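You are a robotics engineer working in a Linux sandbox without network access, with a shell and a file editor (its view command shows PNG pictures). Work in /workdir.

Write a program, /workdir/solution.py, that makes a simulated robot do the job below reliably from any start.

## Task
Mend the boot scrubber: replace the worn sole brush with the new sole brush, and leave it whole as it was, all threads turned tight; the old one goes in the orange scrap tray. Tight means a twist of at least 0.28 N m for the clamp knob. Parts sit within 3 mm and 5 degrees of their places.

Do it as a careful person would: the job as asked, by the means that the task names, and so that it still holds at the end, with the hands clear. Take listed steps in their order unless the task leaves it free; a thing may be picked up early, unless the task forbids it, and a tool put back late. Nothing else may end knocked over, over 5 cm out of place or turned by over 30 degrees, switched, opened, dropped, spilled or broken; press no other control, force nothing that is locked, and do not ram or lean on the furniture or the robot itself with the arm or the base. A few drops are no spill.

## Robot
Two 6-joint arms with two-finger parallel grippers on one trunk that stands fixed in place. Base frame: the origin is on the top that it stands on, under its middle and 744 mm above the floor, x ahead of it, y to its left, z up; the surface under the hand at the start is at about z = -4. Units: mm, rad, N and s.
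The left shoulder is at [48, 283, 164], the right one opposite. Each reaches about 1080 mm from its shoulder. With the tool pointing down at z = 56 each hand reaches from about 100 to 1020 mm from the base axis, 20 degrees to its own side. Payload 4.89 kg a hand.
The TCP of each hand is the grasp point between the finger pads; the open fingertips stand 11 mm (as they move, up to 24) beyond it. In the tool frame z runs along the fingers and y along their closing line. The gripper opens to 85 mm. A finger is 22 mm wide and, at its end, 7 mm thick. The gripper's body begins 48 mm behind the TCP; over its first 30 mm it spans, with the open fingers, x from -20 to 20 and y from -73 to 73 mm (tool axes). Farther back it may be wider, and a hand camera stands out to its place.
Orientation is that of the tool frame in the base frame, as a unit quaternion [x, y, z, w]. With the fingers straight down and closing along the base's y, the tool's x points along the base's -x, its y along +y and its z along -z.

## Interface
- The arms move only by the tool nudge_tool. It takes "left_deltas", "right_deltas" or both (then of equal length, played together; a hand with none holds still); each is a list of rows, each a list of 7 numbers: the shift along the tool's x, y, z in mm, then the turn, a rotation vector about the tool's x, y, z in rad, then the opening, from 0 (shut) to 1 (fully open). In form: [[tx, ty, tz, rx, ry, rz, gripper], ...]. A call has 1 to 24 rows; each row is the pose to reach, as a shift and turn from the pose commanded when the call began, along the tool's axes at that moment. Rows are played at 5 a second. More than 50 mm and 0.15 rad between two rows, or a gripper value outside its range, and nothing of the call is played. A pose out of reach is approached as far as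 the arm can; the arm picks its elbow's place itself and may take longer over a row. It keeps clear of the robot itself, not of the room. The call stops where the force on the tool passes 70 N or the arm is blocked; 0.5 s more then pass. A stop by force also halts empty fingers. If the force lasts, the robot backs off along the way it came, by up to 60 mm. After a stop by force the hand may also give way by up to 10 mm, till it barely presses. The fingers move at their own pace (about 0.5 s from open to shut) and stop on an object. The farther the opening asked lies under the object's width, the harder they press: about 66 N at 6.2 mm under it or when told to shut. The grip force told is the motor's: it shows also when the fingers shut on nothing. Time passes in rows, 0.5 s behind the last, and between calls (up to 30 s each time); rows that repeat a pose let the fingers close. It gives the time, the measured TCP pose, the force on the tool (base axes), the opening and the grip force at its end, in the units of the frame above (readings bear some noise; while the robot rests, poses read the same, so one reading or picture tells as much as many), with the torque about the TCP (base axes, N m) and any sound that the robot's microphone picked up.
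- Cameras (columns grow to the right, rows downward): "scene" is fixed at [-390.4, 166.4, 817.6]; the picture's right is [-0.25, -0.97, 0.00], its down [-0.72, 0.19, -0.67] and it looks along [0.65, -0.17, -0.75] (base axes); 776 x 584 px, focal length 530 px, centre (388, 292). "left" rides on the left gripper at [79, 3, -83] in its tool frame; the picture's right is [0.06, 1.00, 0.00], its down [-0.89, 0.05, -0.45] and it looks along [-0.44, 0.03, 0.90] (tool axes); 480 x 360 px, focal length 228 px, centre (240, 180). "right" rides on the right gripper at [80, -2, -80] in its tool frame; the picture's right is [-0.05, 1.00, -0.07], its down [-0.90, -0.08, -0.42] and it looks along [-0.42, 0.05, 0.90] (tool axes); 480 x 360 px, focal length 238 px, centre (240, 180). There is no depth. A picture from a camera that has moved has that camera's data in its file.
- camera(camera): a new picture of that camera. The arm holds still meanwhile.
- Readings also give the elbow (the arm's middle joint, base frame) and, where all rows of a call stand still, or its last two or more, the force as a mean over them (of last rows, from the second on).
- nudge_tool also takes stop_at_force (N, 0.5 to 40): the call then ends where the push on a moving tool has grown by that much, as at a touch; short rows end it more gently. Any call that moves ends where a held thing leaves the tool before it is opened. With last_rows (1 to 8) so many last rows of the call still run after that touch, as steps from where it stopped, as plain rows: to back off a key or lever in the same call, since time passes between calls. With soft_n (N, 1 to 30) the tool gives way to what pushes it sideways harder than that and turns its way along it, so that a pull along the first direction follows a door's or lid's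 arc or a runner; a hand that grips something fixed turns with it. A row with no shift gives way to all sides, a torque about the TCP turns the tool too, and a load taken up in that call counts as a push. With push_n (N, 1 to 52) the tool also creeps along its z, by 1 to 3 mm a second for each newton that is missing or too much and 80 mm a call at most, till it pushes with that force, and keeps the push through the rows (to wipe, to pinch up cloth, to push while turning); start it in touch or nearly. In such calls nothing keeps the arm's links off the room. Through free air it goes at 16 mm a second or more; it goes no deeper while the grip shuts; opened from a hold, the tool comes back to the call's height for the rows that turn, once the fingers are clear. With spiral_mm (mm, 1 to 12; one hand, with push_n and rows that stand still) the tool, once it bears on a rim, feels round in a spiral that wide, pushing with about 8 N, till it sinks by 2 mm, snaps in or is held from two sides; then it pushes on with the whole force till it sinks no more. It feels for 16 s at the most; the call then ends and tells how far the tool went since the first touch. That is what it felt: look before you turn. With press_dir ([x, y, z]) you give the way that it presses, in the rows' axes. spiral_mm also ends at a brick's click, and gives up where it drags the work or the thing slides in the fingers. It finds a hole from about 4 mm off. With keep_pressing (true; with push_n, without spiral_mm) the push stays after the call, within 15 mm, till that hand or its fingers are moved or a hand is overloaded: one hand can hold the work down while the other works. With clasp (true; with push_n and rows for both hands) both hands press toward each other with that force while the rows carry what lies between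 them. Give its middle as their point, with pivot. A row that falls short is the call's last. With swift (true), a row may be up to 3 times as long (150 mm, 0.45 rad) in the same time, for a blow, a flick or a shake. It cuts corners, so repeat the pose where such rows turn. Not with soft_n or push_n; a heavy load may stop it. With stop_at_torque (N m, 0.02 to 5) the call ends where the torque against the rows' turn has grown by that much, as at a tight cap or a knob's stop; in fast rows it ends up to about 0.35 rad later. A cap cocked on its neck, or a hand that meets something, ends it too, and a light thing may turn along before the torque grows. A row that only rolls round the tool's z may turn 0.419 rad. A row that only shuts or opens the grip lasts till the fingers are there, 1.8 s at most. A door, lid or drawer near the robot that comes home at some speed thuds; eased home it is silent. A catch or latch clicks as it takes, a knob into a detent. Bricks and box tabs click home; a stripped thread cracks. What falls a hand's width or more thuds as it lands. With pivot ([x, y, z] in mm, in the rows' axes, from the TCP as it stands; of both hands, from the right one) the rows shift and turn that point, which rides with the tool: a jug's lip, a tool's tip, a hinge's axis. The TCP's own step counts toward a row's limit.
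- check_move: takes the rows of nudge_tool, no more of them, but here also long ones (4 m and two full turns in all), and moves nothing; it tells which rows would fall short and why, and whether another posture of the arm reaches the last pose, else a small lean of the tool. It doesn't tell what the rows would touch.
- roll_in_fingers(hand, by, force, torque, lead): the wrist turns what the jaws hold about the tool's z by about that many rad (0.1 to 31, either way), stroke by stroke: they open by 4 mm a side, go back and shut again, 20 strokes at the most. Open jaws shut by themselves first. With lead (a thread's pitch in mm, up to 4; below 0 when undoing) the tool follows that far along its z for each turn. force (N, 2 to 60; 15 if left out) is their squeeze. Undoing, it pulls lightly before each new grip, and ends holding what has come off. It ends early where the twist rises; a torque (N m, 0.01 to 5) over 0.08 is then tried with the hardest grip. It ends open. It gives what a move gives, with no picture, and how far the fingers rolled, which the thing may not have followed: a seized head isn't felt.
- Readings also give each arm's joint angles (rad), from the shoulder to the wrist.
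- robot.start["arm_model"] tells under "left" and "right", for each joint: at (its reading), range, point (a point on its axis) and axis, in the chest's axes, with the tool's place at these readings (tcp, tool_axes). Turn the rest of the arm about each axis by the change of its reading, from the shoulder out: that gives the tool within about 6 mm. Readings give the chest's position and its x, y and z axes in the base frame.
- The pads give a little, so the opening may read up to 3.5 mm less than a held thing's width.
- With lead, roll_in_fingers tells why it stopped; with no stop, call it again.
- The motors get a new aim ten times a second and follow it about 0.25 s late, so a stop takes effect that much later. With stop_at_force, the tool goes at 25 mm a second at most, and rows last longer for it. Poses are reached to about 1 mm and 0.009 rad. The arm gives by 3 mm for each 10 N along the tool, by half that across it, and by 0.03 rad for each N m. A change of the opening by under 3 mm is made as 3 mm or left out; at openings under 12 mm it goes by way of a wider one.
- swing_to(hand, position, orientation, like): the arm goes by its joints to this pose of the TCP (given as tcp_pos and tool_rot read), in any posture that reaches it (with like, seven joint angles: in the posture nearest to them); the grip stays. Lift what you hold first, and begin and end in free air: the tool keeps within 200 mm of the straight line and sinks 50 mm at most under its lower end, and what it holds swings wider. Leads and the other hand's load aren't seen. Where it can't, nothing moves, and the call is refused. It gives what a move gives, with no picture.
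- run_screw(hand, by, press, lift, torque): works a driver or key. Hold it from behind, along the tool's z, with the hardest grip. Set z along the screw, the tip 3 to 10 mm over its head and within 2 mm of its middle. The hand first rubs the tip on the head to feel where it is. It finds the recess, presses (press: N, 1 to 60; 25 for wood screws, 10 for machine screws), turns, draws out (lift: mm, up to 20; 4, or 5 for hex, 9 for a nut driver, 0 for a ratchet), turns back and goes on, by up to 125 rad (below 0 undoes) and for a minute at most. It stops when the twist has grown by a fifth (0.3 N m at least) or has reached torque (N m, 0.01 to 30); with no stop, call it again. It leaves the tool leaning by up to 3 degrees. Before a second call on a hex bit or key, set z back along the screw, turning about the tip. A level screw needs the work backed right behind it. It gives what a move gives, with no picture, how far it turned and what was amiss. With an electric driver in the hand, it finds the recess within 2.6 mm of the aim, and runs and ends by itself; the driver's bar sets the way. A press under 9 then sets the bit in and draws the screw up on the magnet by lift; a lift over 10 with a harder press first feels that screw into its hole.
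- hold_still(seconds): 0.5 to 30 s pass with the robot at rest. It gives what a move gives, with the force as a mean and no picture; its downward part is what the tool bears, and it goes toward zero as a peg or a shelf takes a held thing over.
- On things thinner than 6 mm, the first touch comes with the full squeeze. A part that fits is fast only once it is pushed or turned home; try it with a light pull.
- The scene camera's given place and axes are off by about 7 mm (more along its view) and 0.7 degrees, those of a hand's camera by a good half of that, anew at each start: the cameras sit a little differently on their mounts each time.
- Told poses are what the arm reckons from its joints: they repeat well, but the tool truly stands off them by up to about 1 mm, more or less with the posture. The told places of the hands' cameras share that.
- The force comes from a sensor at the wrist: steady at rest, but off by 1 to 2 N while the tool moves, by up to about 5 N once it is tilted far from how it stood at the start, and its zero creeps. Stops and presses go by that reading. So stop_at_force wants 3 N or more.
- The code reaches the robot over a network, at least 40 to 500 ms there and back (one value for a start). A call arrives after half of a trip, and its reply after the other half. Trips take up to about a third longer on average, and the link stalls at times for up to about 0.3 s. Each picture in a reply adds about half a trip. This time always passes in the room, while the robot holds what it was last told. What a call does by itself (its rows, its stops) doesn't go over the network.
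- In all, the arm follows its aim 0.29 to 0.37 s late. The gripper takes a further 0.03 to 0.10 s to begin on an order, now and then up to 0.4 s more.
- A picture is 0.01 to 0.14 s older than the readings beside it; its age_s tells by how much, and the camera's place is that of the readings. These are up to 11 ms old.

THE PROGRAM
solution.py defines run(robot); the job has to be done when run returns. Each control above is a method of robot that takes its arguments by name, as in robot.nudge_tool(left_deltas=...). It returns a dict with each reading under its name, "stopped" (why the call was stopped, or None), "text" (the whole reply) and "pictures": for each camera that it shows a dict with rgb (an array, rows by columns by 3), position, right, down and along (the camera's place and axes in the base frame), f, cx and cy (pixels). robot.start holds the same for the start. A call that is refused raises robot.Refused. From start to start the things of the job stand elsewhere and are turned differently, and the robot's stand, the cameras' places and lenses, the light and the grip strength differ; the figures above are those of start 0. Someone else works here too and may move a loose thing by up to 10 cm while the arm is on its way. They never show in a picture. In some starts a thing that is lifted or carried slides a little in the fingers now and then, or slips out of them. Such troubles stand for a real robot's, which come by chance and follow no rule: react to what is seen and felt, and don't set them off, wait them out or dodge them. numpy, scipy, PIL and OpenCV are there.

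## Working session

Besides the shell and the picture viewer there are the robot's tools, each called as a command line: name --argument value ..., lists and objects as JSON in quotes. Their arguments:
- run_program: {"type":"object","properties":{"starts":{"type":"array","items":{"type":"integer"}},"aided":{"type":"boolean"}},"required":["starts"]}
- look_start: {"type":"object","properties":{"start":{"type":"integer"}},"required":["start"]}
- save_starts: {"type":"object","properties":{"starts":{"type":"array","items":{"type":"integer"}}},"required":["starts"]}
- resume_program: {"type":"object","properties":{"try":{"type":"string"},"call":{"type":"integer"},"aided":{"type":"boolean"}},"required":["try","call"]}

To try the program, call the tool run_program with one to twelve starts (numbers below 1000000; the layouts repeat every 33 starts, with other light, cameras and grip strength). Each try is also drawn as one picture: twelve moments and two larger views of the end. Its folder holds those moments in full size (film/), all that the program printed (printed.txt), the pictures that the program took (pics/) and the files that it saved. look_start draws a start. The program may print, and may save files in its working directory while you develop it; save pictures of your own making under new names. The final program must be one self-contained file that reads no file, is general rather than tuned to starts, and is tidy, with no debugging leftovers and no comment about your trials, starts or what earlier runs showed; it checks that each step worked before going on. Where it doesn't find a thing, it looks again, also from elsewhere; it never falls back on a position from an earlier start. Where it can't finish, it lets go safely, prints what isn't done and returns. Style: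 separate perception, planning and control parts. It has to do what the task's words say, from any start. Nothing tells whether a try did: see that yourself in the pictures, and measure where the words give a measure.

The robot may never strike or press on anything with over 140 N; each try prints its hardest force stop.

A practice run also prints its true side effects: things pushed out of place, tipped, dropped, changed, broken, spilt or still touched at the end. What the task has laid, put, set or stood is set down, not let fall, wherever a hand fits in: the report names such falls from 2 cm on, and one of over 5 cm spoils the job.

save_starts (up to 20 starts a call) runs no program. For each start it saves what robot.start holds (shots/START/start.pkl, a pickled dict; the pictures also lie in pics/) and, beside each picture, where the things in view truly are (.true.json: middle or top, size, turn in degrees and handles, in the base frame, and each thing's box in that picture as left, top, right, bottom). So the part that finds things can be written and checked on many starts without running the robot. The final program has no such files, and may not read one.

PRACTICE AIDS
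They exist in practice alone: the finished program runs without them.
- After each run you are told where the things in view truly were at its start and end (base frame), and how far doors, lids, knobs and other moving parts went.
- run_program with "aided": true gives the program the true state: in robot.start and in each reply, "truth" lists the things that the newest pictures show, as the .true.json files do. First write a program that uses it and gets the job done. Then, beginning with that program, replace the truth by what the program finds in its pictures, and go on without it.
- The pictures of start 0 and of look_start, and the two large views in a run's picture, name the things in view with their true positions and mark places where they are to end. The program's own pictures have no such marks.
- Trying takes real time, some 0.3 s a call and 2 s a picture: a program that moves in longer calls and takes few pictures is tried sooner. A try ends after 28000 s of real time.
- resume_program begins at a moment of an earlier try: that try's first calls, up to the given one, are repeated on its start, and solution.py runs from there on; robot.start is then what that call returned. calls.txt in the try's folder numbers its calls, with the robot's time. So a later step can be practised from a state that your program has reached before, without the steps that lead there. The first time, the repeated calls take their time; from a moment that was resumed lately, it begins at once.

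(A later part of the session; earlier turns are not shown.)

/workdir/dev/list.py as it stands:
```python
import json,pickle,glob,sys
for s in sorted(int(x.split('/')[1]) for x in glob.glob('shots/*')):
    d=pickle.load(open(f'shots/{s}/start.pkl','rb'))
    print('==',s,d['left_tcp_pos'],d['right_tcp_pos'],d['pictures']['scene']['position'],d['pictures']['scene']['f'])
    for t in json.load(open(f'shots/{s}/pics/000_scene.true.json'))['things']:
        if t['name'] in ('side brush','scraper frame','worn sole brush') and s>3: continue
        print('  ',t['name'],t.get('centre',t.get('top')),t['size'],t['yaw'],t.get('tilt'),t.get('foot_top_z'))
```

View /workdir/view/m0.png

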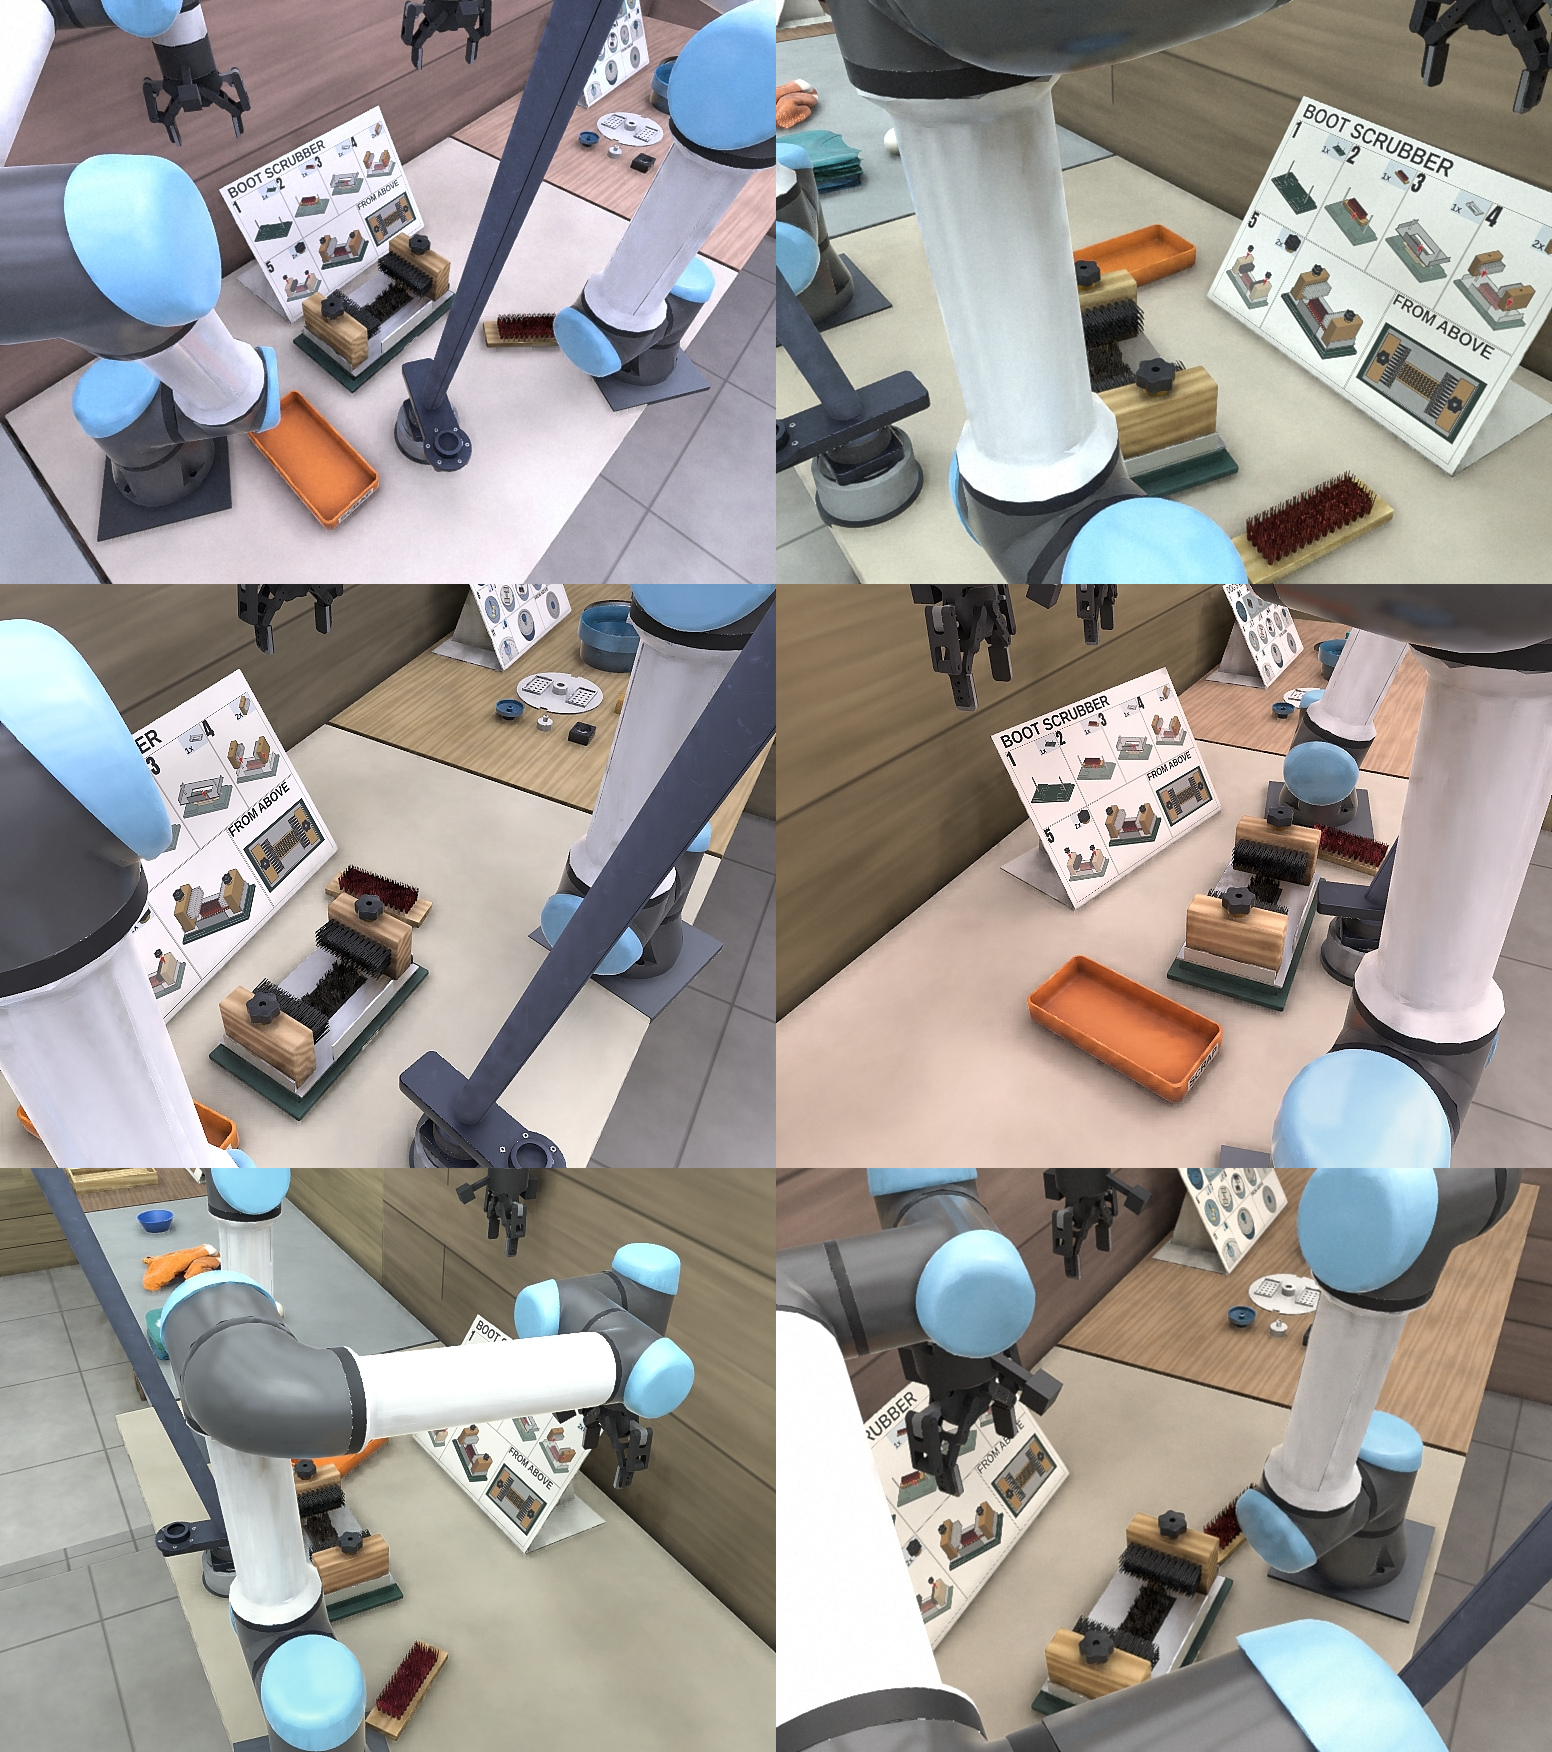

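View /workdir/view/m1.png

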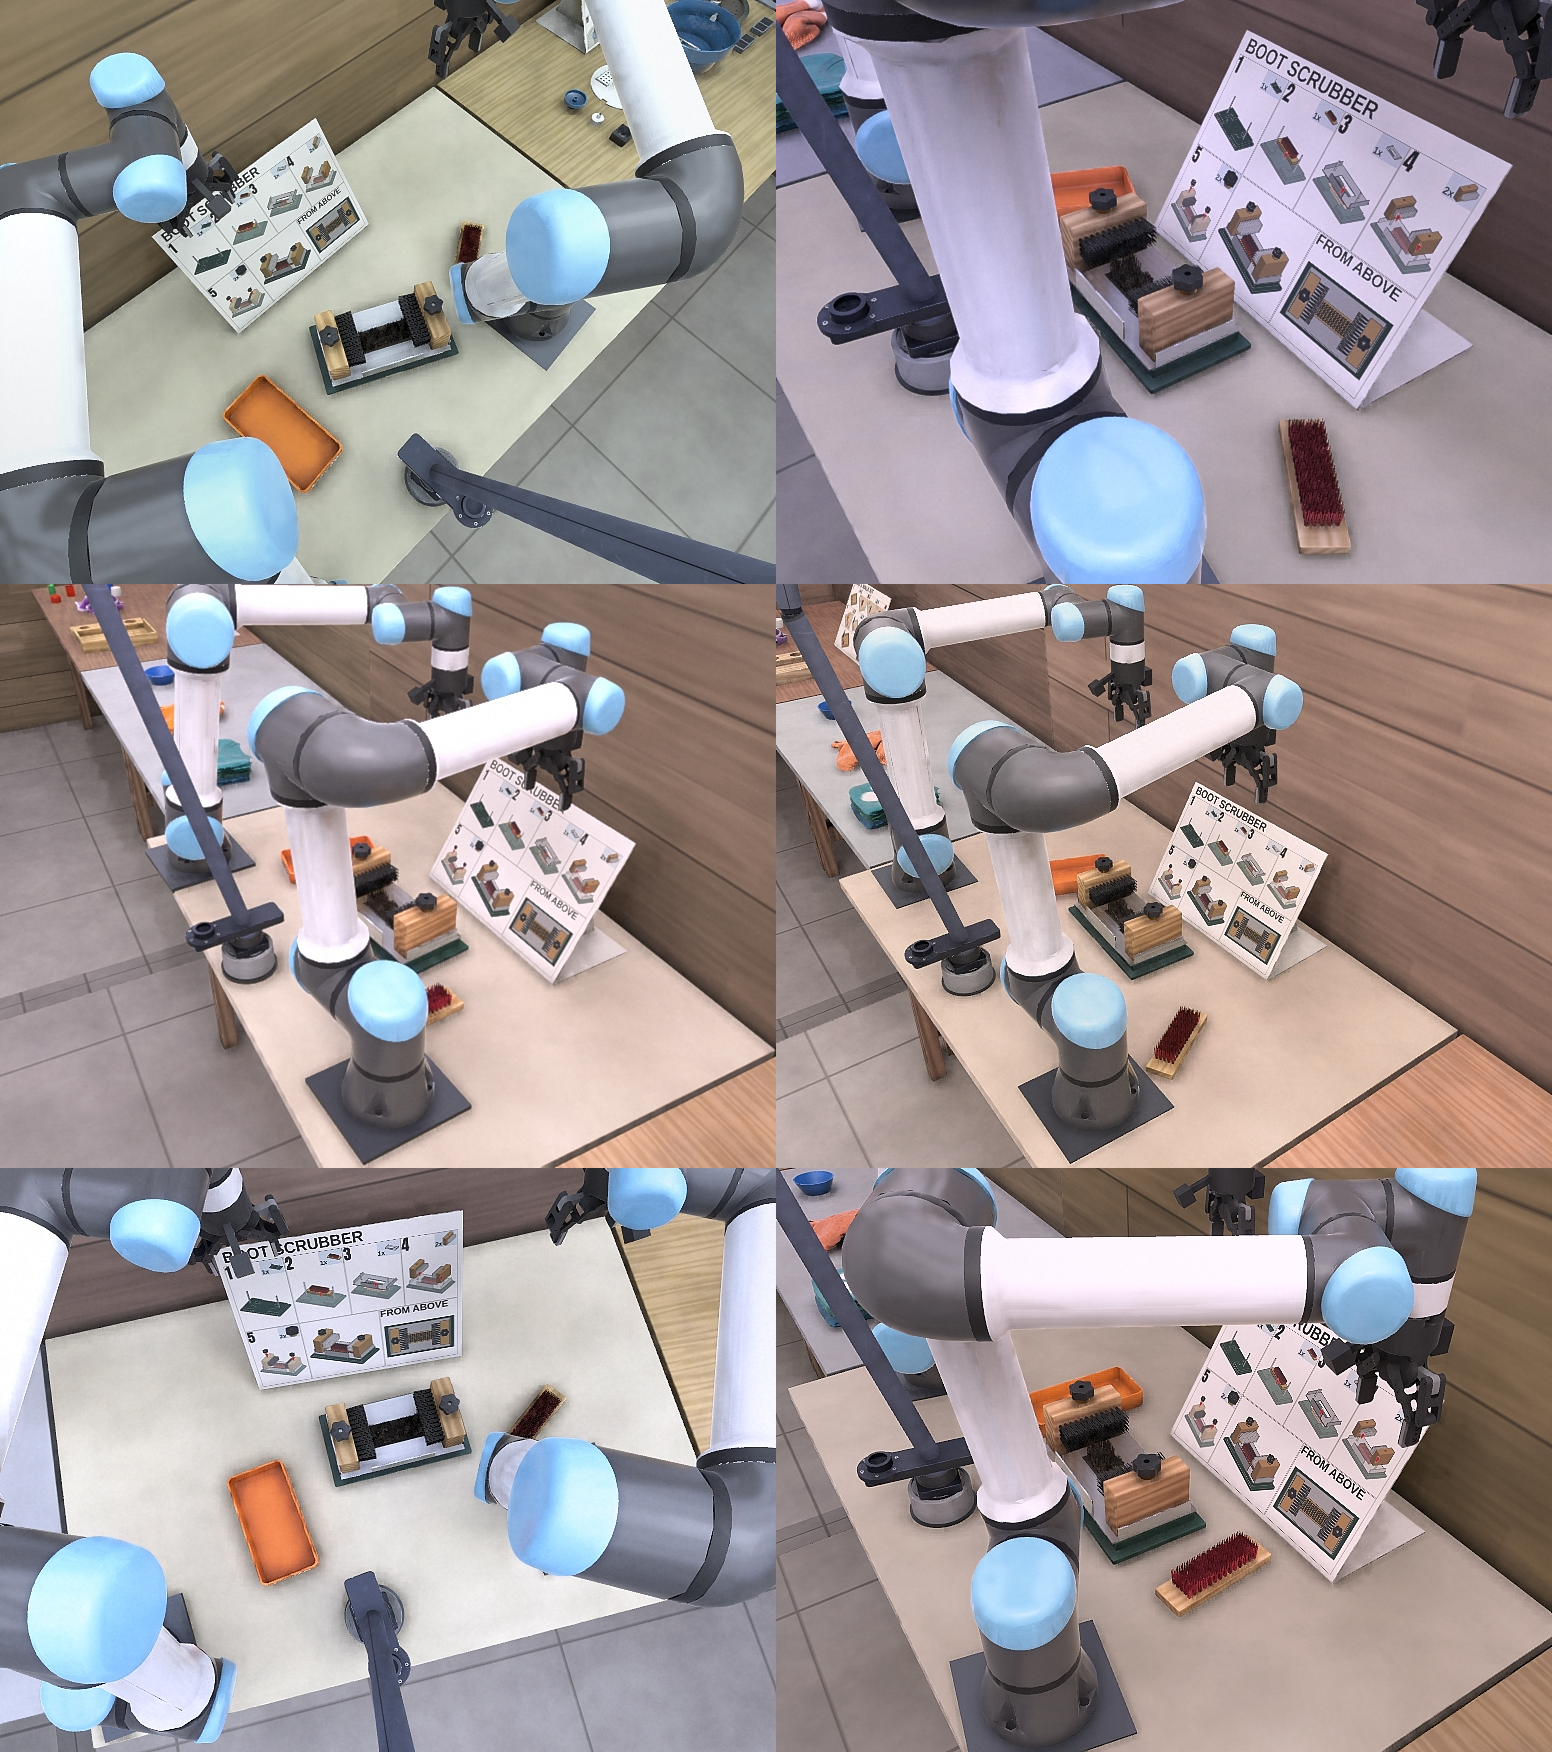

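```bash
cd /workdir; python3 -c "
from PIL import Image
a=Image.open('shots/1/pics/000_scene.png').crop((420,90,776,480)).resize((1068,1170),Image.LANCZOS); a.save('view/a.png')
"
```

```text
(no output)
```

View /workdir/view/a.png

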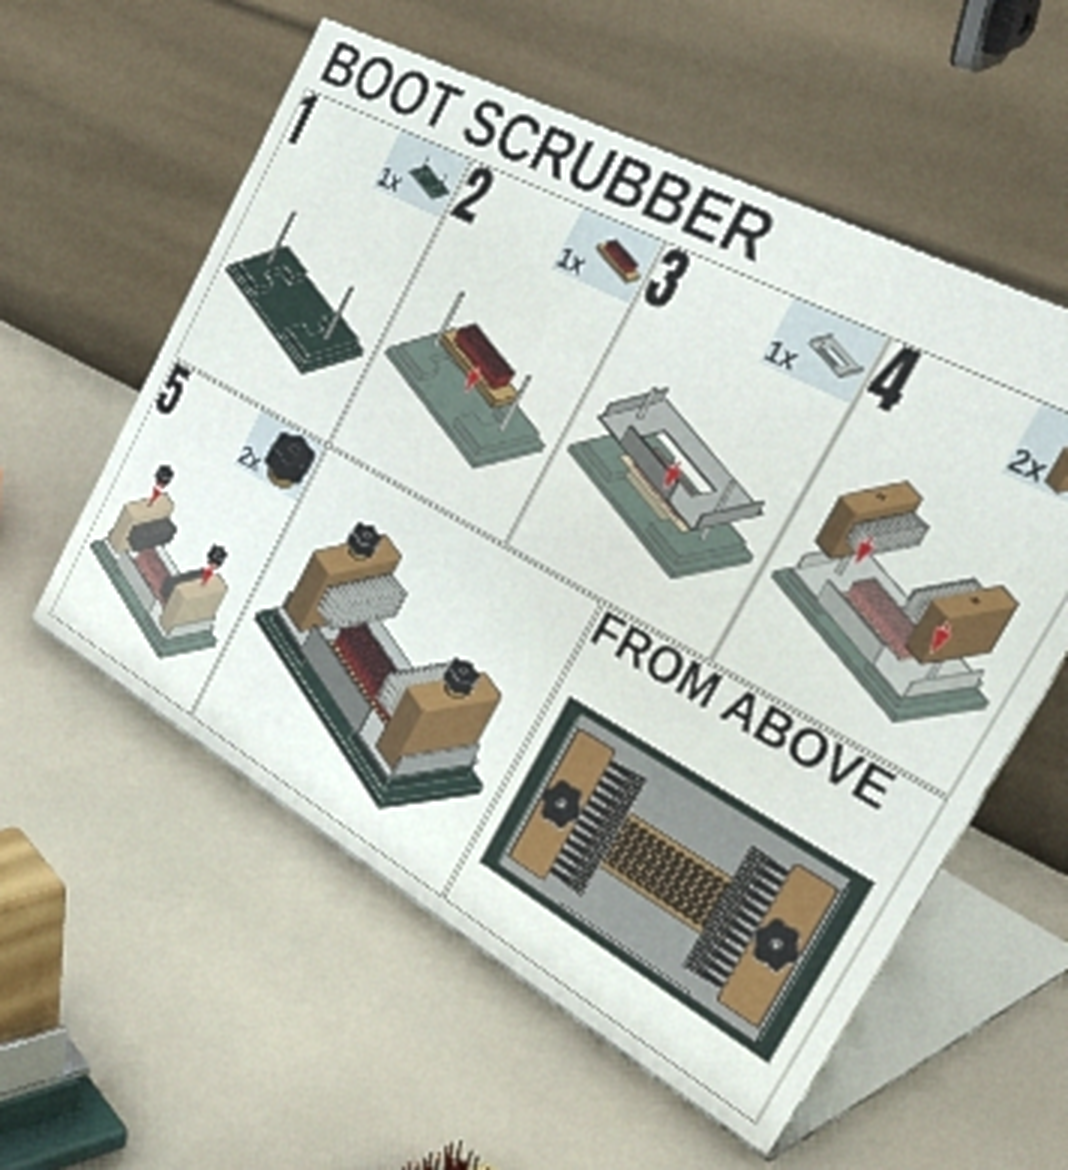

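```bash
cd /workdir
cat > dev/lib0.py <<'E'
import numpy as np, pickle, json
from scipy.spatial.transform import Rotation as Rot
def down(yaw, pitch=0.0):
    return Rot.from_euler('z', yaw).as_matrix() @ np.diag([-1.,1,-1]) @ Rot.from_euler('y', pitch).as_matrix()
class H:
    def __init__(s, robot, side):
        s.robot=robot; s.side=side; s.r=robot.start; s.sync(); s.g=min(1,s.r[side+'_width']/85)
        if s.r[side+'_grip_force']>5: s.g=0
    def sync(s):
        s.p=np.array(s.r[s.side+'_tcp_pos'],float); s.R=Rot.from_quat(s.r[s.side+'_tool_rot']).as_matrix()
    def show(s,tag=''):
        r=s.r;k=s.side
        e=Rot.from_matrix(Rot.from_quat(r[k+'_tool_rot']).as_matrix()@s.R.T).as_rotvec()
        print(tag,k,'t',r['t'],'pos',r[k+'_tcp_pos'],'err',np.round(np.array(r[k+'_tcp_pos'])-s.p,1),np.round(e,3),'F',r[k+'_force'],'T',r[k+'_torque'],'w',r[k+'_width'],r[k+'_grip_force'],'stop',r['stopped'],list(r.get('pictures') or []))
    def move(s,p=None,R=None,g=None,step=40,astep=0.14,hold=0,**kw):
        p=s.p if p is None else np.array(p,float); R=s.R if R is None else R
        if g is not None: s.g=g
        while True:
            d=s.R.T@(p-s.p); w=Rot.from_matrix(s.R.T@R).as_rotvec()
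            n=int(max(1,np.ceil(np.linalg.norm(d)/step),np.ceil(np.linalg.norm(w)/astep)))
            m=min(n,24-hold)
            rows=[[*(d*i/n),*(w*i/n),s.g] for i in range(1,m+1)]
            rows+= [rows[-1]]*hold
            s.r=s.robot.nudge_tool(**{s.side+'_deltas':[[float(x) for x in r] for r in rows]},**kw)
            s.p=s.p+s.R@d*m/n; s.R=s.R@Rot.from_rotvec(w*m/n).as_matrix()
            s.show()
            if s.r['stopped'] or 'push_n' in kw or 'soft_n' in kw:
                print(extra(s.r)); s.sync(); return s.r
            if m==n: return s.r
    def look(s,cam=None):
        r=s.robot.camera(camera=cam or s.side); return r
def extra(r):
    return [l for l in r['text'].split('\n') if not l.startswith(('left_','right_','chest','t:'))]
def things(r):
    t=r['truth']
    return t['things'] if isinstance(t,dict) and 'things' in t else t
def aim(h,target,dist,yaw,pitch):
    R=down(yaw,pitch); c=np.array([80,0,-81.]); a=np.array([-0.3,0,0.954])
    h.move(np.array(target)-R@(c+a*dist),R)
E
cat > dev/e1.py <<'E'
def run(robot):
    print(robot.start['truth'])
    L=H(robot,'left'); R=H(robot,'right')
    L.move([400,400,400])
    print(L.r['text']); print(L.r.keys())
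    c=np.array([283,-62,50.]); y=np.radians(-15)
    aim(R,c,400,y,0.3); r=R.look(); print(r['text'], r['truth'])
    aim(R,c,240,y,0.3); R.look()
    aim(R,c,240,y,-0.2); R.look()
    aim(R,c,270,y+1.57,0); R.look()
    aim(R,c,240,y+2.6,-0.1); R.look()
    aim(R,c,270,y,0);
    R.move([255,-169,170],down(y)); R.look()
E
cat dev/lib0.py dev/e1.py > solution.py
```

```text
(no output)
```

run_program --starts '[1]' --aided true

```text
start 1: the program ran to its end; ended at 21 s after 14 calls; force stops 0; side effects: none; picture: runs/003_start1/film.png
truly, at the start (base frame, mm): scrubber base middle [283.0, -62.0, 63.0], turned -105.0 degrees; new sole brush middle [320.0, -336.0, 17.0], turned -8.0 degrees; scraper frame middle [283.0, -62.0, 42.0], turned -105.0 degrees; side brush middle [306.0, 27.0, 69.0], turned -105.0 degrees; side brush middle [260.0, -150.0, 69.0], turned 75.0 degrees; clamp knob middle [311.0, 45.0, 125.0], turned 71.0 degrees; clamp knob middle [255.0, -169.0, 125.0], turned 100.0 degrees; worn sole brush middle [283.0, -62.0, 30.0], turned -105.0 degrees; orange scrap tray top [468.0, 198.0, 0.0], turned -92.0 degrees; scrubber leaflet middle [617.0, -165.0, 135.0], turned -94.0 degrees; scrap tray middle [468.0, 198.0, 13.0], turned -92.0 degrees
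truly, at the end (base frame, mm): scrubber base middle [283.0, -62.0, 63.0], turned -105.0 degrees; new sole brush middle [320.0, -336.0, 17.0], turned -8.0 degrees; scraper frame middle [283.0, -62.0, 42.0], turned -105.0 degrees; side brush middle [306.0, 27.0, 69.0], turned -105.0 degrees; side brush middle [260.0, -150.0, 69.0], turned 75.0 degrees; clamp knob middle [255.0, -169.0, 125.0], turned 100.0 degrees; worn sole brush middle [283.0, -62.0, 30.0], turned -105.0 degrees; orange scrap tray top [468.0, 198.0, 0.0], turned -92.0 degrees; scrubber leaflet middle [617.0, -165.0, 135.0], turned -94.0 degrees; scrap tray middle [468.0, 198.0, 13.0], turned -92.0 degrees
 -0.002  0.001] F [-0.2, 0.1, -0.7] T [0.02, -0.01, 0.02] w 85.1 0.0 stop None []
taken [{'name': 'scrubber base', 'centre': [283.0, -62.0, 63.0], 'size': [305.0, 164.0, 134.0], 'yaw': -105.0, 'tilt': 0, 'foot_top_z': [-4.0, 130.0]}, {'name': 'new sole brush', 'centre': [320.0, -336.0, 17.0], 'size': [179.0, 55.0, 42.0], 'yaw': -8.0, 'tilt': 0, 'foot_top_z': [-4.0, 38.0]}, {'name': 'scraper frame', 'centre': [283.0, -62.0, 42.0], 'size': [269.0, 147.0, 36.0], 'yaw': -105.0, 'tilt': 0, 'foot_top_z': [24.0, 60.0]}, {'name': 'side brush', 'centre': [306.0, 27.0, 69.0], 'size': [78.0, 126.0, 84.0], 'yaw': -105.0, 'tilt': 0, 'foot_top_z': [27.0, 111.0]}, {'name': 'side brush', 'centre': [260.0, -150.0, 69.0], 'size': [78.0, 126.0, 84.0], 'yaw': 75.0, 'tilt': 0, 'foot_top_z': [27.0, 111.0]}, {'name': 'clamp knob', 'centre': [311.0, 45.0, 125.0], 'size': [41.0, 41.0, 25.0], 'yaw': 71.0, 'tilt': 0, 'foot_top_z': [112.0, 137.0]}, {'name': 'clamp knob', 'centre': [255.0, -169.0, 125.0], 'size': [41.0, 41.0, 25.0], 'yaw': 100.0, 'tilt': 0, 'foot_top_z': [112.0, 137.0]}, {'name': 'worn sole brush', 'centre': [283.0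, -62.0, 30.0], 'size': [179.0, 55.0, 42.0], 'yaw': -105.0, 'tilt': 0, 'foot_top_z': [9.0, 51.0]}, {'name': 'orange scrap tray', 'top': [468.0, 198.0, 0.0], 'size': [92.0, 224.0], 'yaw': -92.0}, {'name': 'scrubber leaflet', 'centre': [617.0, -165.0, 135.0], 'size': [440.0, 202.0, 278.0], 'yaw': -94.0, 'tilt': 0, 'foot_top_z': [-4.0, 274.0]}, {'name': 'scrap tray', 'centre': [468.0, 198.0, 13.0], 'size': [105.0, 238.0, 33.0], 'yaw': -92.0, 'tilt': 0, 'foot_top_z': [-4.0, 30.0]}]
 right t 6.7 pos [332.3, -75.8, 188.8] err [-0.3 -0.5 -0.2] [-0.     0.002  0.002] F [-0.2, 0.1, -0.1] T [-0.01, -0.05, 0.01] w 85.1 0.0 stop None []
 right t 8.5 pos [262.2, -56.6, 196.3] err [ 0.  -0.2 -0.3] [0.    0.002 0.002] F [0.6, -0.1, 0.2] T [0.03, 0.08, -0.01] w 85.1 0.1 stop None []
 right t 11.8 pos [282.6, -63.1, 226.6] err [-0.1 -0.1  0. ] [ 0.001 -0.002 -0.001] F [-0.1, -0.2, -0.2] T [0.03, -0.02, -0.02] w 85.1 0.1 stop None []
 right t 14.4 pos [288.1, -67.0, 197.6] err [ 0.4 -0.1 -0.4] [-0.001 -0.004 -0.001] F [-0.2, -0.1, 0.1] T [0.01, -0.03, -0.01] w 85.1 0.0 stop None []
 right t 19.1 pos [282.1, -61.7, 226.5] err [ 0.1  0.  -0.1] [-0.002  0.    -0.003] F [-0.2, 0.0, -0.4] T [0.01, -0.03, -0.02] w 85.1 0.1 stop None []
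 right t 20.7 pos [255.0, -168.4, 169.4] err [-0.   0.6 -0.6] [-0.     0.    -0.003] F [-0.2, 0.0, 0.3] T [-0.01, 0.0, 0.0] w 85.1 0.0 stop None []
```

```bash
cd /workdir; ls runs/003_start1 runs/003_start1/pics; cat runs/003_start1/calls.txt | cut -c1-200; sed -n 2,30p runs/003_start1/printed.txt | cut -c1-400
cat > dev/mont.py <<'E'
import sys
from PIL import Image, ImageDraw
out,cols,sc=sys.argv[1],int(sys.argv[2]),float(sys.argv[3]); fs=sys.argv[4:]
ims=[Image.open(f).convert('RGB') for f in fs]
w=int(max(i.width for i in ims)*sc);h=int(max(i.height for i in ims)*sc)
im=Image.new('RGB',(w*cols,h*((len(ims)+cols-1)//cols)))
for k,i in enumerate(ims):
    j=i.resize((int(i.width*sc),int(i.height*sc)),Image.LANCZOS); ImageDraw.Draw(j).text((2,2),fs[k][-34:],fill=(255,255,0))
    im.paste(j,(w*(k%cols),h*(k//cols)))
im.save(out)
E
python3 dev/mont.py view/a.png 2 1.6 runs/003_start1/pics/00[1-9]*right.png runs/003_start1/pics/01*right.png || python3 dev/mont.py view/a.png 2 1.6 runs/003_start1/pics/00[1-9]*right.png
```

```text
runs/003_start1:
calls.txt
film
film.png
pics
printed.txt
solution.py

runs/003_start1/pics:
000_left.json
000_left.png
000_right.json
000_right.png
000_scene.json
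000_scene.png
003_right.json
003_right.png
006_right.json
006_right.png
008_right.json
008_right.png
011_right.json
011_right.png
013_right.json
013_right.png
017_right.json
017_right.png
1 2.2 s nudge_tool
2 4.7 s nudge_tool
3 4.8 s camera
4 6.7 s nudge_tool
5 6.8 s camera
6 8.5 s nudge_tool
7 8.6 s camera
8 11.8 s nudge_tool
9 11.9 s camera
10 14.4 s nudge_tool
11 14.5 s camera
12 19.1 s nudge_tool
13 20.7 s nudge_tool
14 20.9 s camera
 left t 2.2 pos [399.5, 399.9, 399.4] err [-0.5 -0.1 -0.6] [-0.004 -0.002  0.   ] F [0.0, -0.3, -0.2] T [0.07, 0.02, 0.01] w 85.1 0.1 stop None []
t: 2.2
left_tcp_pos: [399.5, 399.9, 399.4]
left_tool_rot: [0.0, 1.0, -0.002, 0.001]
left_force: [0.0, -0.3, -0.2]
left_torque: [0.07, 0.02, 0.01]
left_width: 85.1
left_grip_force: 0.1
left_joint angles: [-0.349, -0.41, 0.0, 1.756, 1.344, 1.567, -0.349]
left_elbow: [-97.0, 354.9, 554.1]
right_tcp_pos: [519.0, -298.7, 410.6]
right_tool_rot: [0.0, 1.0, 0.0, 0.0]
right_force: [0.3, 0.1, 0.4]
right_torque: [-0.02, 0.06, 0.01]
right_width: 85.1
right_grip_force: 0.0
right_joint angles: [-0.028, -0.073, 0.0, 1.478, 1.405, 1.571, -0.028]
right_elbow: [29.1, -412.2, 587.9]
left joints allow a turn about the tool's z of: [2.618, -3.316]
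chest position: [0.1, -0.1, 163.9]
chest axes: [[1.0, 0.0, 0.0], [0.0, 1.0, 0.0], [0.0, 0.0, 1.0]]
dict_keys(['stopped', 'text', 't', 'left_tcp_pos', 'left_tool_rot', 'left_force', 'left_torque', 'left_width', 'left_grip_force', 'left_joint angles', 'left_elbow', 'right_tcp_pos', 'right_tool_rot', 'right_force', 'right_torque', 'right_width', 'right_grip_force', 'right_joint angles', 'right_elbow', "left joints allow a turn about the tool's z of", 'chest position', 'chest axes', 'truth', 'pictu
 right t 4.7 pos [331.9, -75.1, 348.4] err [ 0.   0.  -0.6] [-0.003 -0.002  0.001] F [-0.2, 0.1, -0.7] T [0.02, -0.01, 0.02] w 85.1 0.0 stop None []
taken [{'name': 'scrubber base', 'centre': [283.0, -62.0, 63.0], 'size': [305.0, 164.0, 134.0], 'yaw': -105.0, 'tilt': 0, 'foot_top_z': [-4.0, 130.0]}, {'name': 'new sole brush', 'centre': [320.0, -336.0, 17.0], 'size': [179.0, 55.0, 42.0], 'yaw': -8.0, 'tilt': 0, 'foot_top_z': [-4.0, 38.0]}, {'name': 'scraper frame', 'centre': [283.0, -62.0, 42.0], 'size': [269.0, 147.0, 36.0], 'yaw': -105.0, 'ti
 right t 6.7 pos [332.3, -75.8, 188.8] err [-0.3 -0.5 -0.2] [-0.     0.002  0.002] F [-0.2, 0.1, -0.1] T [-0.01, -0.05, 0.01] w 85.1 0.0 stop None []
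 right t 8.5 pos [262.2, -56.6, 196.3] err [ 0.  -0.2 -0.3] [0.    0.002 0.002] F [0.6, -0.1, 0.2] T [0.03, 0.08, -0.01] w 85.1 0.1 stop None []
 right t 11.8 pos [282.6, -63.1, 226.6] err [-0.1 -0.1  0. ] [ 0.001 -0.002 -0.001] F [-0.1, -0.2, -0.2] T [0.03, -0.02, -0.02] w 85.1 0.1 stop None []
 right t 14.4 pos [288.1, -67.0, 197.6] err [ 0.4 -0.1 -0.4] [-0.001 -0.004 -0.001] F [-0.2, -0.1, 0.1] T [0.01, -0.03, -0.01] w 85.1 0.0 stop None []
 right t 19.1 pos [282.1, -61.7, 226.5] err [ 0.1  0.  -0.1] [-0.002  0.    -0.003] F [-0.2, 0.0, -0.4] T [0.01, -0.03, -0.02] w 85.1 0.1 stop None []
```

View /workdir/view/a.png

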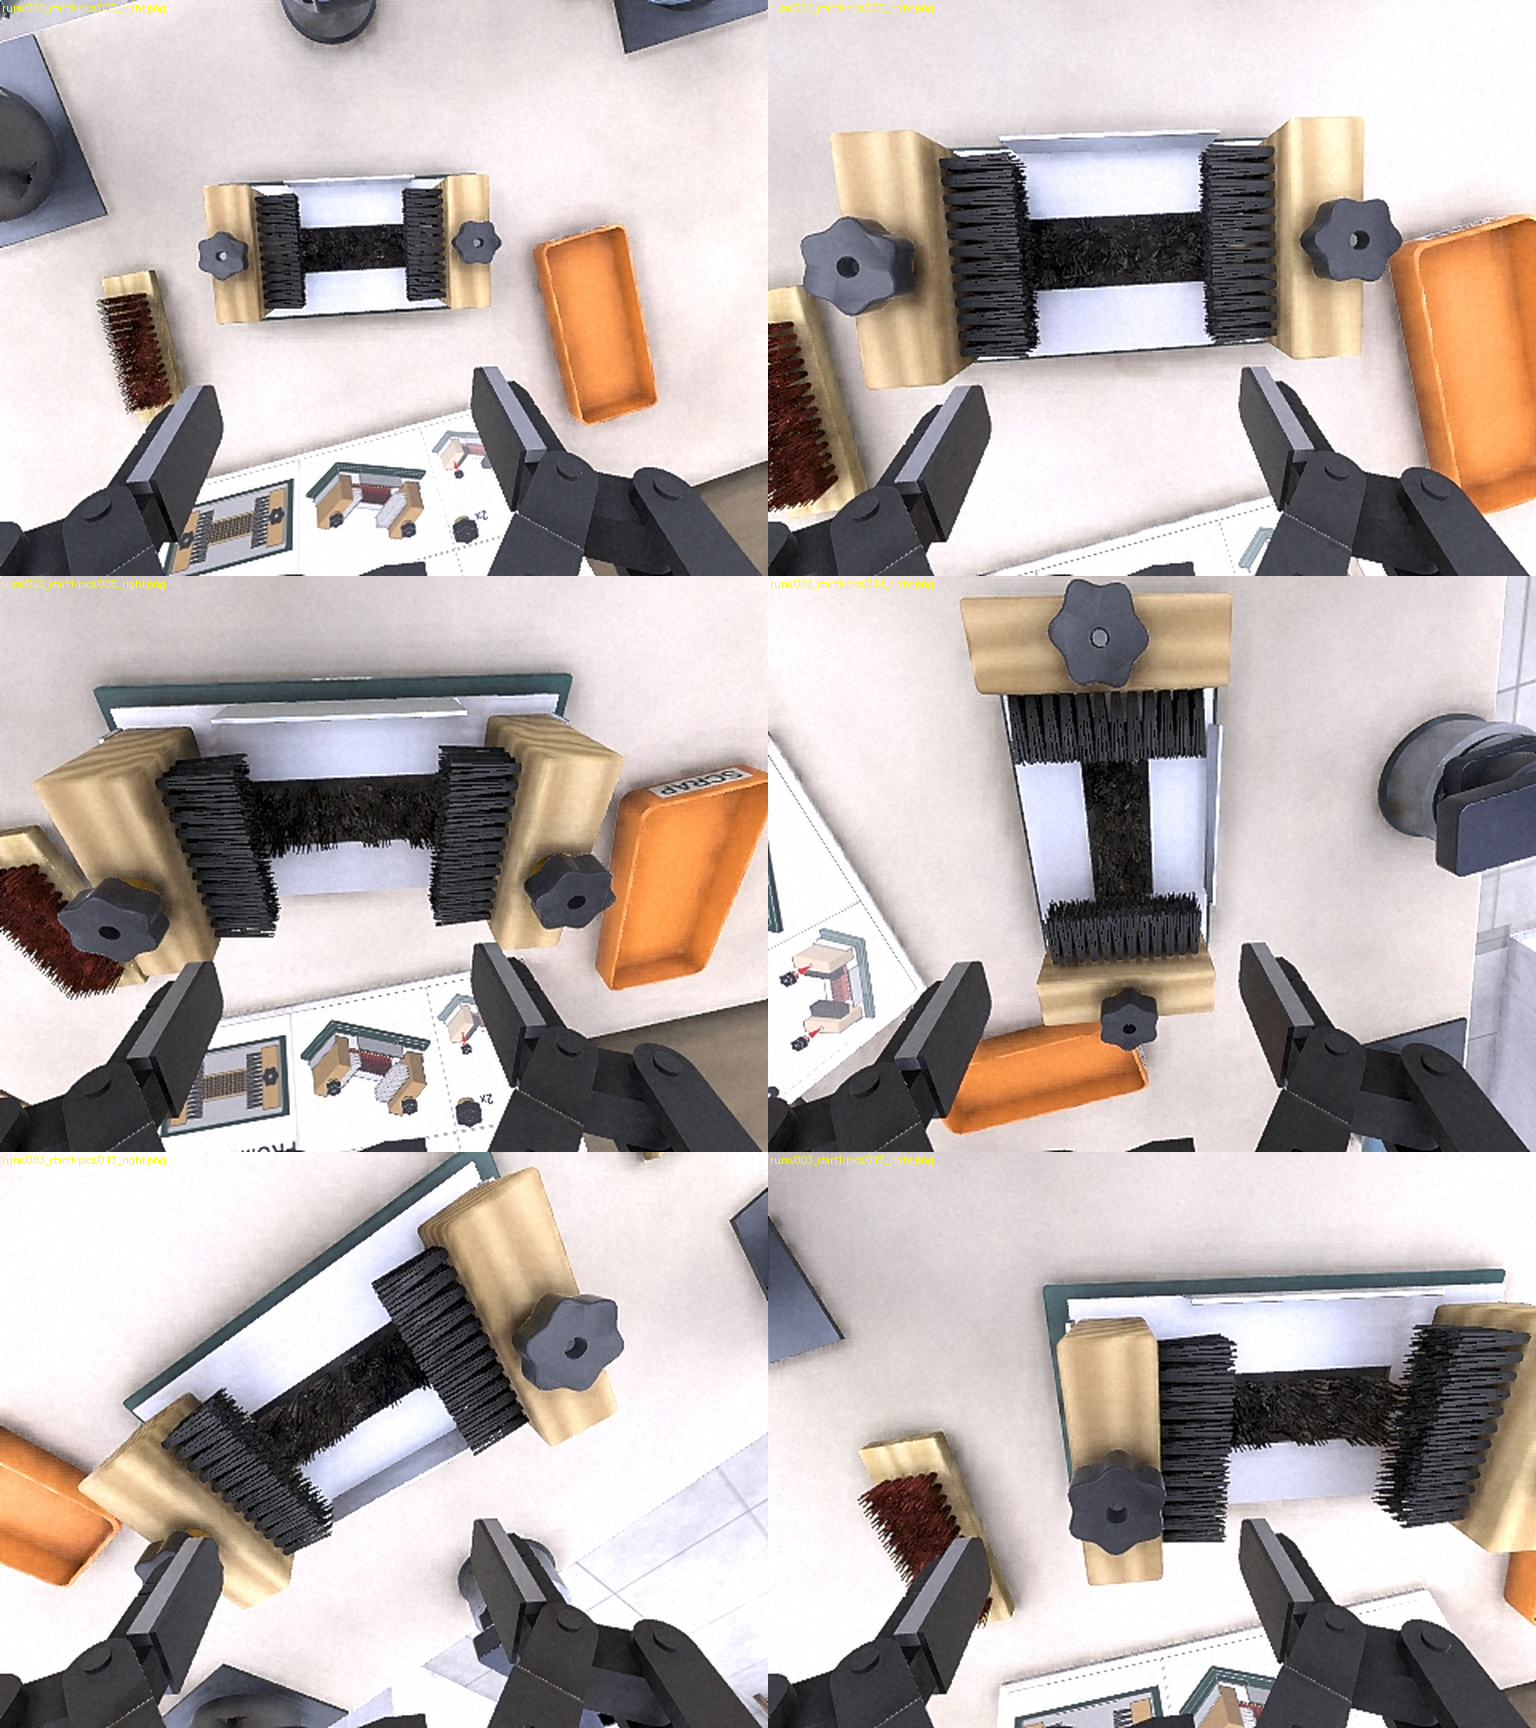

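```bash
cd /workdir; cat >> dev/lib0.py <<'E'
def tr(r,*names):
    for t in things(r):
        if any(n in t['name'] for n in names): print('    TRUE',t['name'],t.get('centre'),t['yaw'],t.get('tilt'),t.get('foot_top_z'))
def roll(h,**kw):
    h.r=h.robot.roll_in_fingers(hand=h.side,**kw); h.show('roll'); print(extra(h.r)); h.sync()
    h.g=0 if h.r[h.side+'_grip_force']>3 else h.r[h.side+'_width']/85
E
cat > dev/e2.py <<'E'
def run(robot):
    L=H(robot,'left'); R=H(robot,'right')
    L.move([400,400,400])
    y=np.radians(-20)
    R.move([255,-169,250],down(y),g=0.7)
    R.move([255,-169,133]); 
    R.move(g=0.3,hold=2); tr(R.look(),'knob')
    R.move(g=0.55,hold=2)
    roll(R,by=6,force=30,lead=3,torque=0.35); tr(R.look(),'knob')
    for i in range(10):
        roll(R,by=-6.28,force=30,lead=-3); tr(R.look(),'knob')
        if R.g==0: break
    R.move(R.p+[0,0,40]); tr(R.look(),'knob'); R.look('scene')
E
cat dev/lib0.py dev/e2.py > solution.py
```

```text
(no output)
```

run_program --starts '[1]' --aided true

```text
start 1: the program ran to its end; ended at 196 s after 21 calls; force stops 0; side effects: bs knob1 is still touched; picture: runs/004_start1/film.png
truly, at the start (base frame, mm): scrubber base middle [283.0, -62.0, 63.0], turned -105.0 degrees; new sole brush middle [320.0, -336.0, 17.0], turned -8.0 degrees; scraper frame middle [283.0, -62.0, 42.0], turned -105.0 degrees; side brush middle [306.0, 27.0, 69.0], turned -105.0 degrees; side brush middle [260.0, -150.0, 69.0], turned 75.0 degrees; clamp knob middle [311.0, 45.0, 125.0], turned 71.0 degrees; clamp knob middle [255.0, -169.0, 125.0], turned 100.0 degrees; worn sole brush middle [283.0, -62.0, 30.0], turned -105.0 degrees; orange scrap tray top [468.0, 198.0, 0.0], turned -92.0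 degrees; scrubber leaflet middle [617.0, -165.0, 135.0], turned -94.0 degrees; scrap tray middle [468.0, 198.0, 13.0], turned -92.0 degrees
truly, at the end (base frame, mm): scrubber base middle [282.0, -62.0, 63.0], turned -105.0 degrees; new sole brush middle [320.0, -336.0, 17.0], turned -8.0 degrees; scraper frame middle [282.0, -63.0, 42.0], turned -105.0 degrees; side brush middle [307.0, 26.0, 69.0], turned -105.0 degrees; side brush middle [258.0, -150.0, 69.0], turned 74.0 degrees; clamp knob middle [253.0, -169.0, 177.0], turned 88.0 degrees; worn sole brush middle [282.0, -62.0, 30.0], turned -105.0 degrees; orange scrap tray top [468.0, 198.0, 0.0], turned -92.0 degrees; scrubber leaflet middle [617.0, -165.0, 135.0], turned -94.0 degrees; scrap tray middle [468.0, 198.0, 13.0], turned -92.0 degrees
 -0.003] F [-0.2, 0.0, 0.1] T [0.02, -0.03, -0.01] w 47.4 0.1 stop None []
roll right t 23.5 pos [254.8, -168.7, 133.9] err [-0.2  0.3  0.9] [ 0.004 -0.001 -0.248] F [-0.2, -0.2, 0.1] T [0.02, -0.03, -0.02] w 59.9 0.0 stop the twist at the wrist rose to the torque asked for []
['fingers rolled: 0.209', 'strokes: 2', 'stopped: the twist at the wrist rose to the torque asked for']
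    TRUE clamp knob [311.0, 44.0, 125.0] 71.0 0 [112.0, 137.0]
    TRUE clamp knob [254.0, -169.0, 125.0] 85.0 0 [112.0, 137.0]
roll right t 51.0 pos [254.0, -169.0, 136.3] err [-0.8 -0.3  2.4] [0.012 0.006 3.14 ] F [0.0, -0.2, -0.5] T [0.03, 0.0, -0.02] w 59.9 0.2 stop None []
['fingers rolled: -6.283', 'strokes: 3']
    TRUE clamp knob [311.0, 44.0, 125.0] 71.0 0 [112.0, 137.0]
    TRUE clamp knob [254.0, -169.0, 126.0] 86.0 0 [113.0, 139.0]
roll right t 86.5 pos [254.3, -168.3, 139.3] err [0.3 0.7 3. ] [ 0.006 -0.021  0.002] F [0.1, -0.2, -0.1] T [0.02, 0.02, 0.0] w 59.9 0.1 stop None []
['fingers rolled: -6.283', 'strokes: 3']
    TRUE clamp knob [311.0, 44.0, 125.0] 71.0 0 [112.0, 137.0]
    TRUE clamp knob [254.0, -169.0, 127.0] 86.0 0 [115.0, 140.0]
roll right t 123.1 pos [253.2, -168.7, 141.6] err [-1.1 -0.4  2.3] [ 0.016  0.024 -0.009] F [0.0, -0.6, -0.1] T [0.1, -0.01, -0.02] w 59.9 0.0 stop None []
['fingers rolled: -6.283', 'strokes: 3']
    TRUE clamp knob [311.0, 44.0, 125.0] 71.0 0 [112.0, 137.0]
    TRUE clamp knob [254.0, -169.0, 129.0] 86.0 0 [116.0, 141.0]
roll right t 161.0 pos [253.1, -168.9, 144.3] err [-0.1 -0.2  2.7] [-0.021 -0.002  0.003] F [0.0, -0.2, -0.3] T [0.03, 0.01, 0.0] w 59.9 0.1 stop None []
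['fingers rolled: -6.283', 'strokes: 3']
    TRUE clamp knob [311.0, 44.0, 125.0] 71.0 0 [112.0, 137.0]
    TRUE clamp knob [253.0, -169.0, 130.0] 87.0 0 [117.0, 143.0]
roll right t 194.6 pos [253.0, -169.0, 152.1] err [-0.1 -0.1  7.8] [-0.    -0.015  0.002] F [0.4, -0.1, -1.0] T [0.02, 0.06, -0.01] w 40.7 84.1 stop it has come off its thread and is still held []
['fingers rolled: -6.283', 'strokes: 3', 'stopped: it has come off its thread and is still held']
    TRUE clamp knob [311.0, 44.0, 125.0] 71.0 0 [112.0, 137.0]
    TRUE clamp knob [253.0, -169.0, 136.0] 88.0 1 [123.0, 149.0]
 right t 195.8 pos [253.0, -169.2, 192.7] err [ 0.  -0.2  0.6] [-0.001  0.003 -0.   ] F [0.1, 0.1, -0.5] T [-0.01, 0.0, -0.03] w 40.7 84.1 stop None []
    TRUE clamp knob [311.0, 44.0, 125.0] 71.0 0 [112.0, 137.0]
    TRUE clamp knob [253.0, -169.0, 177.0] 88.0 1 [163.0, 190.0]
```

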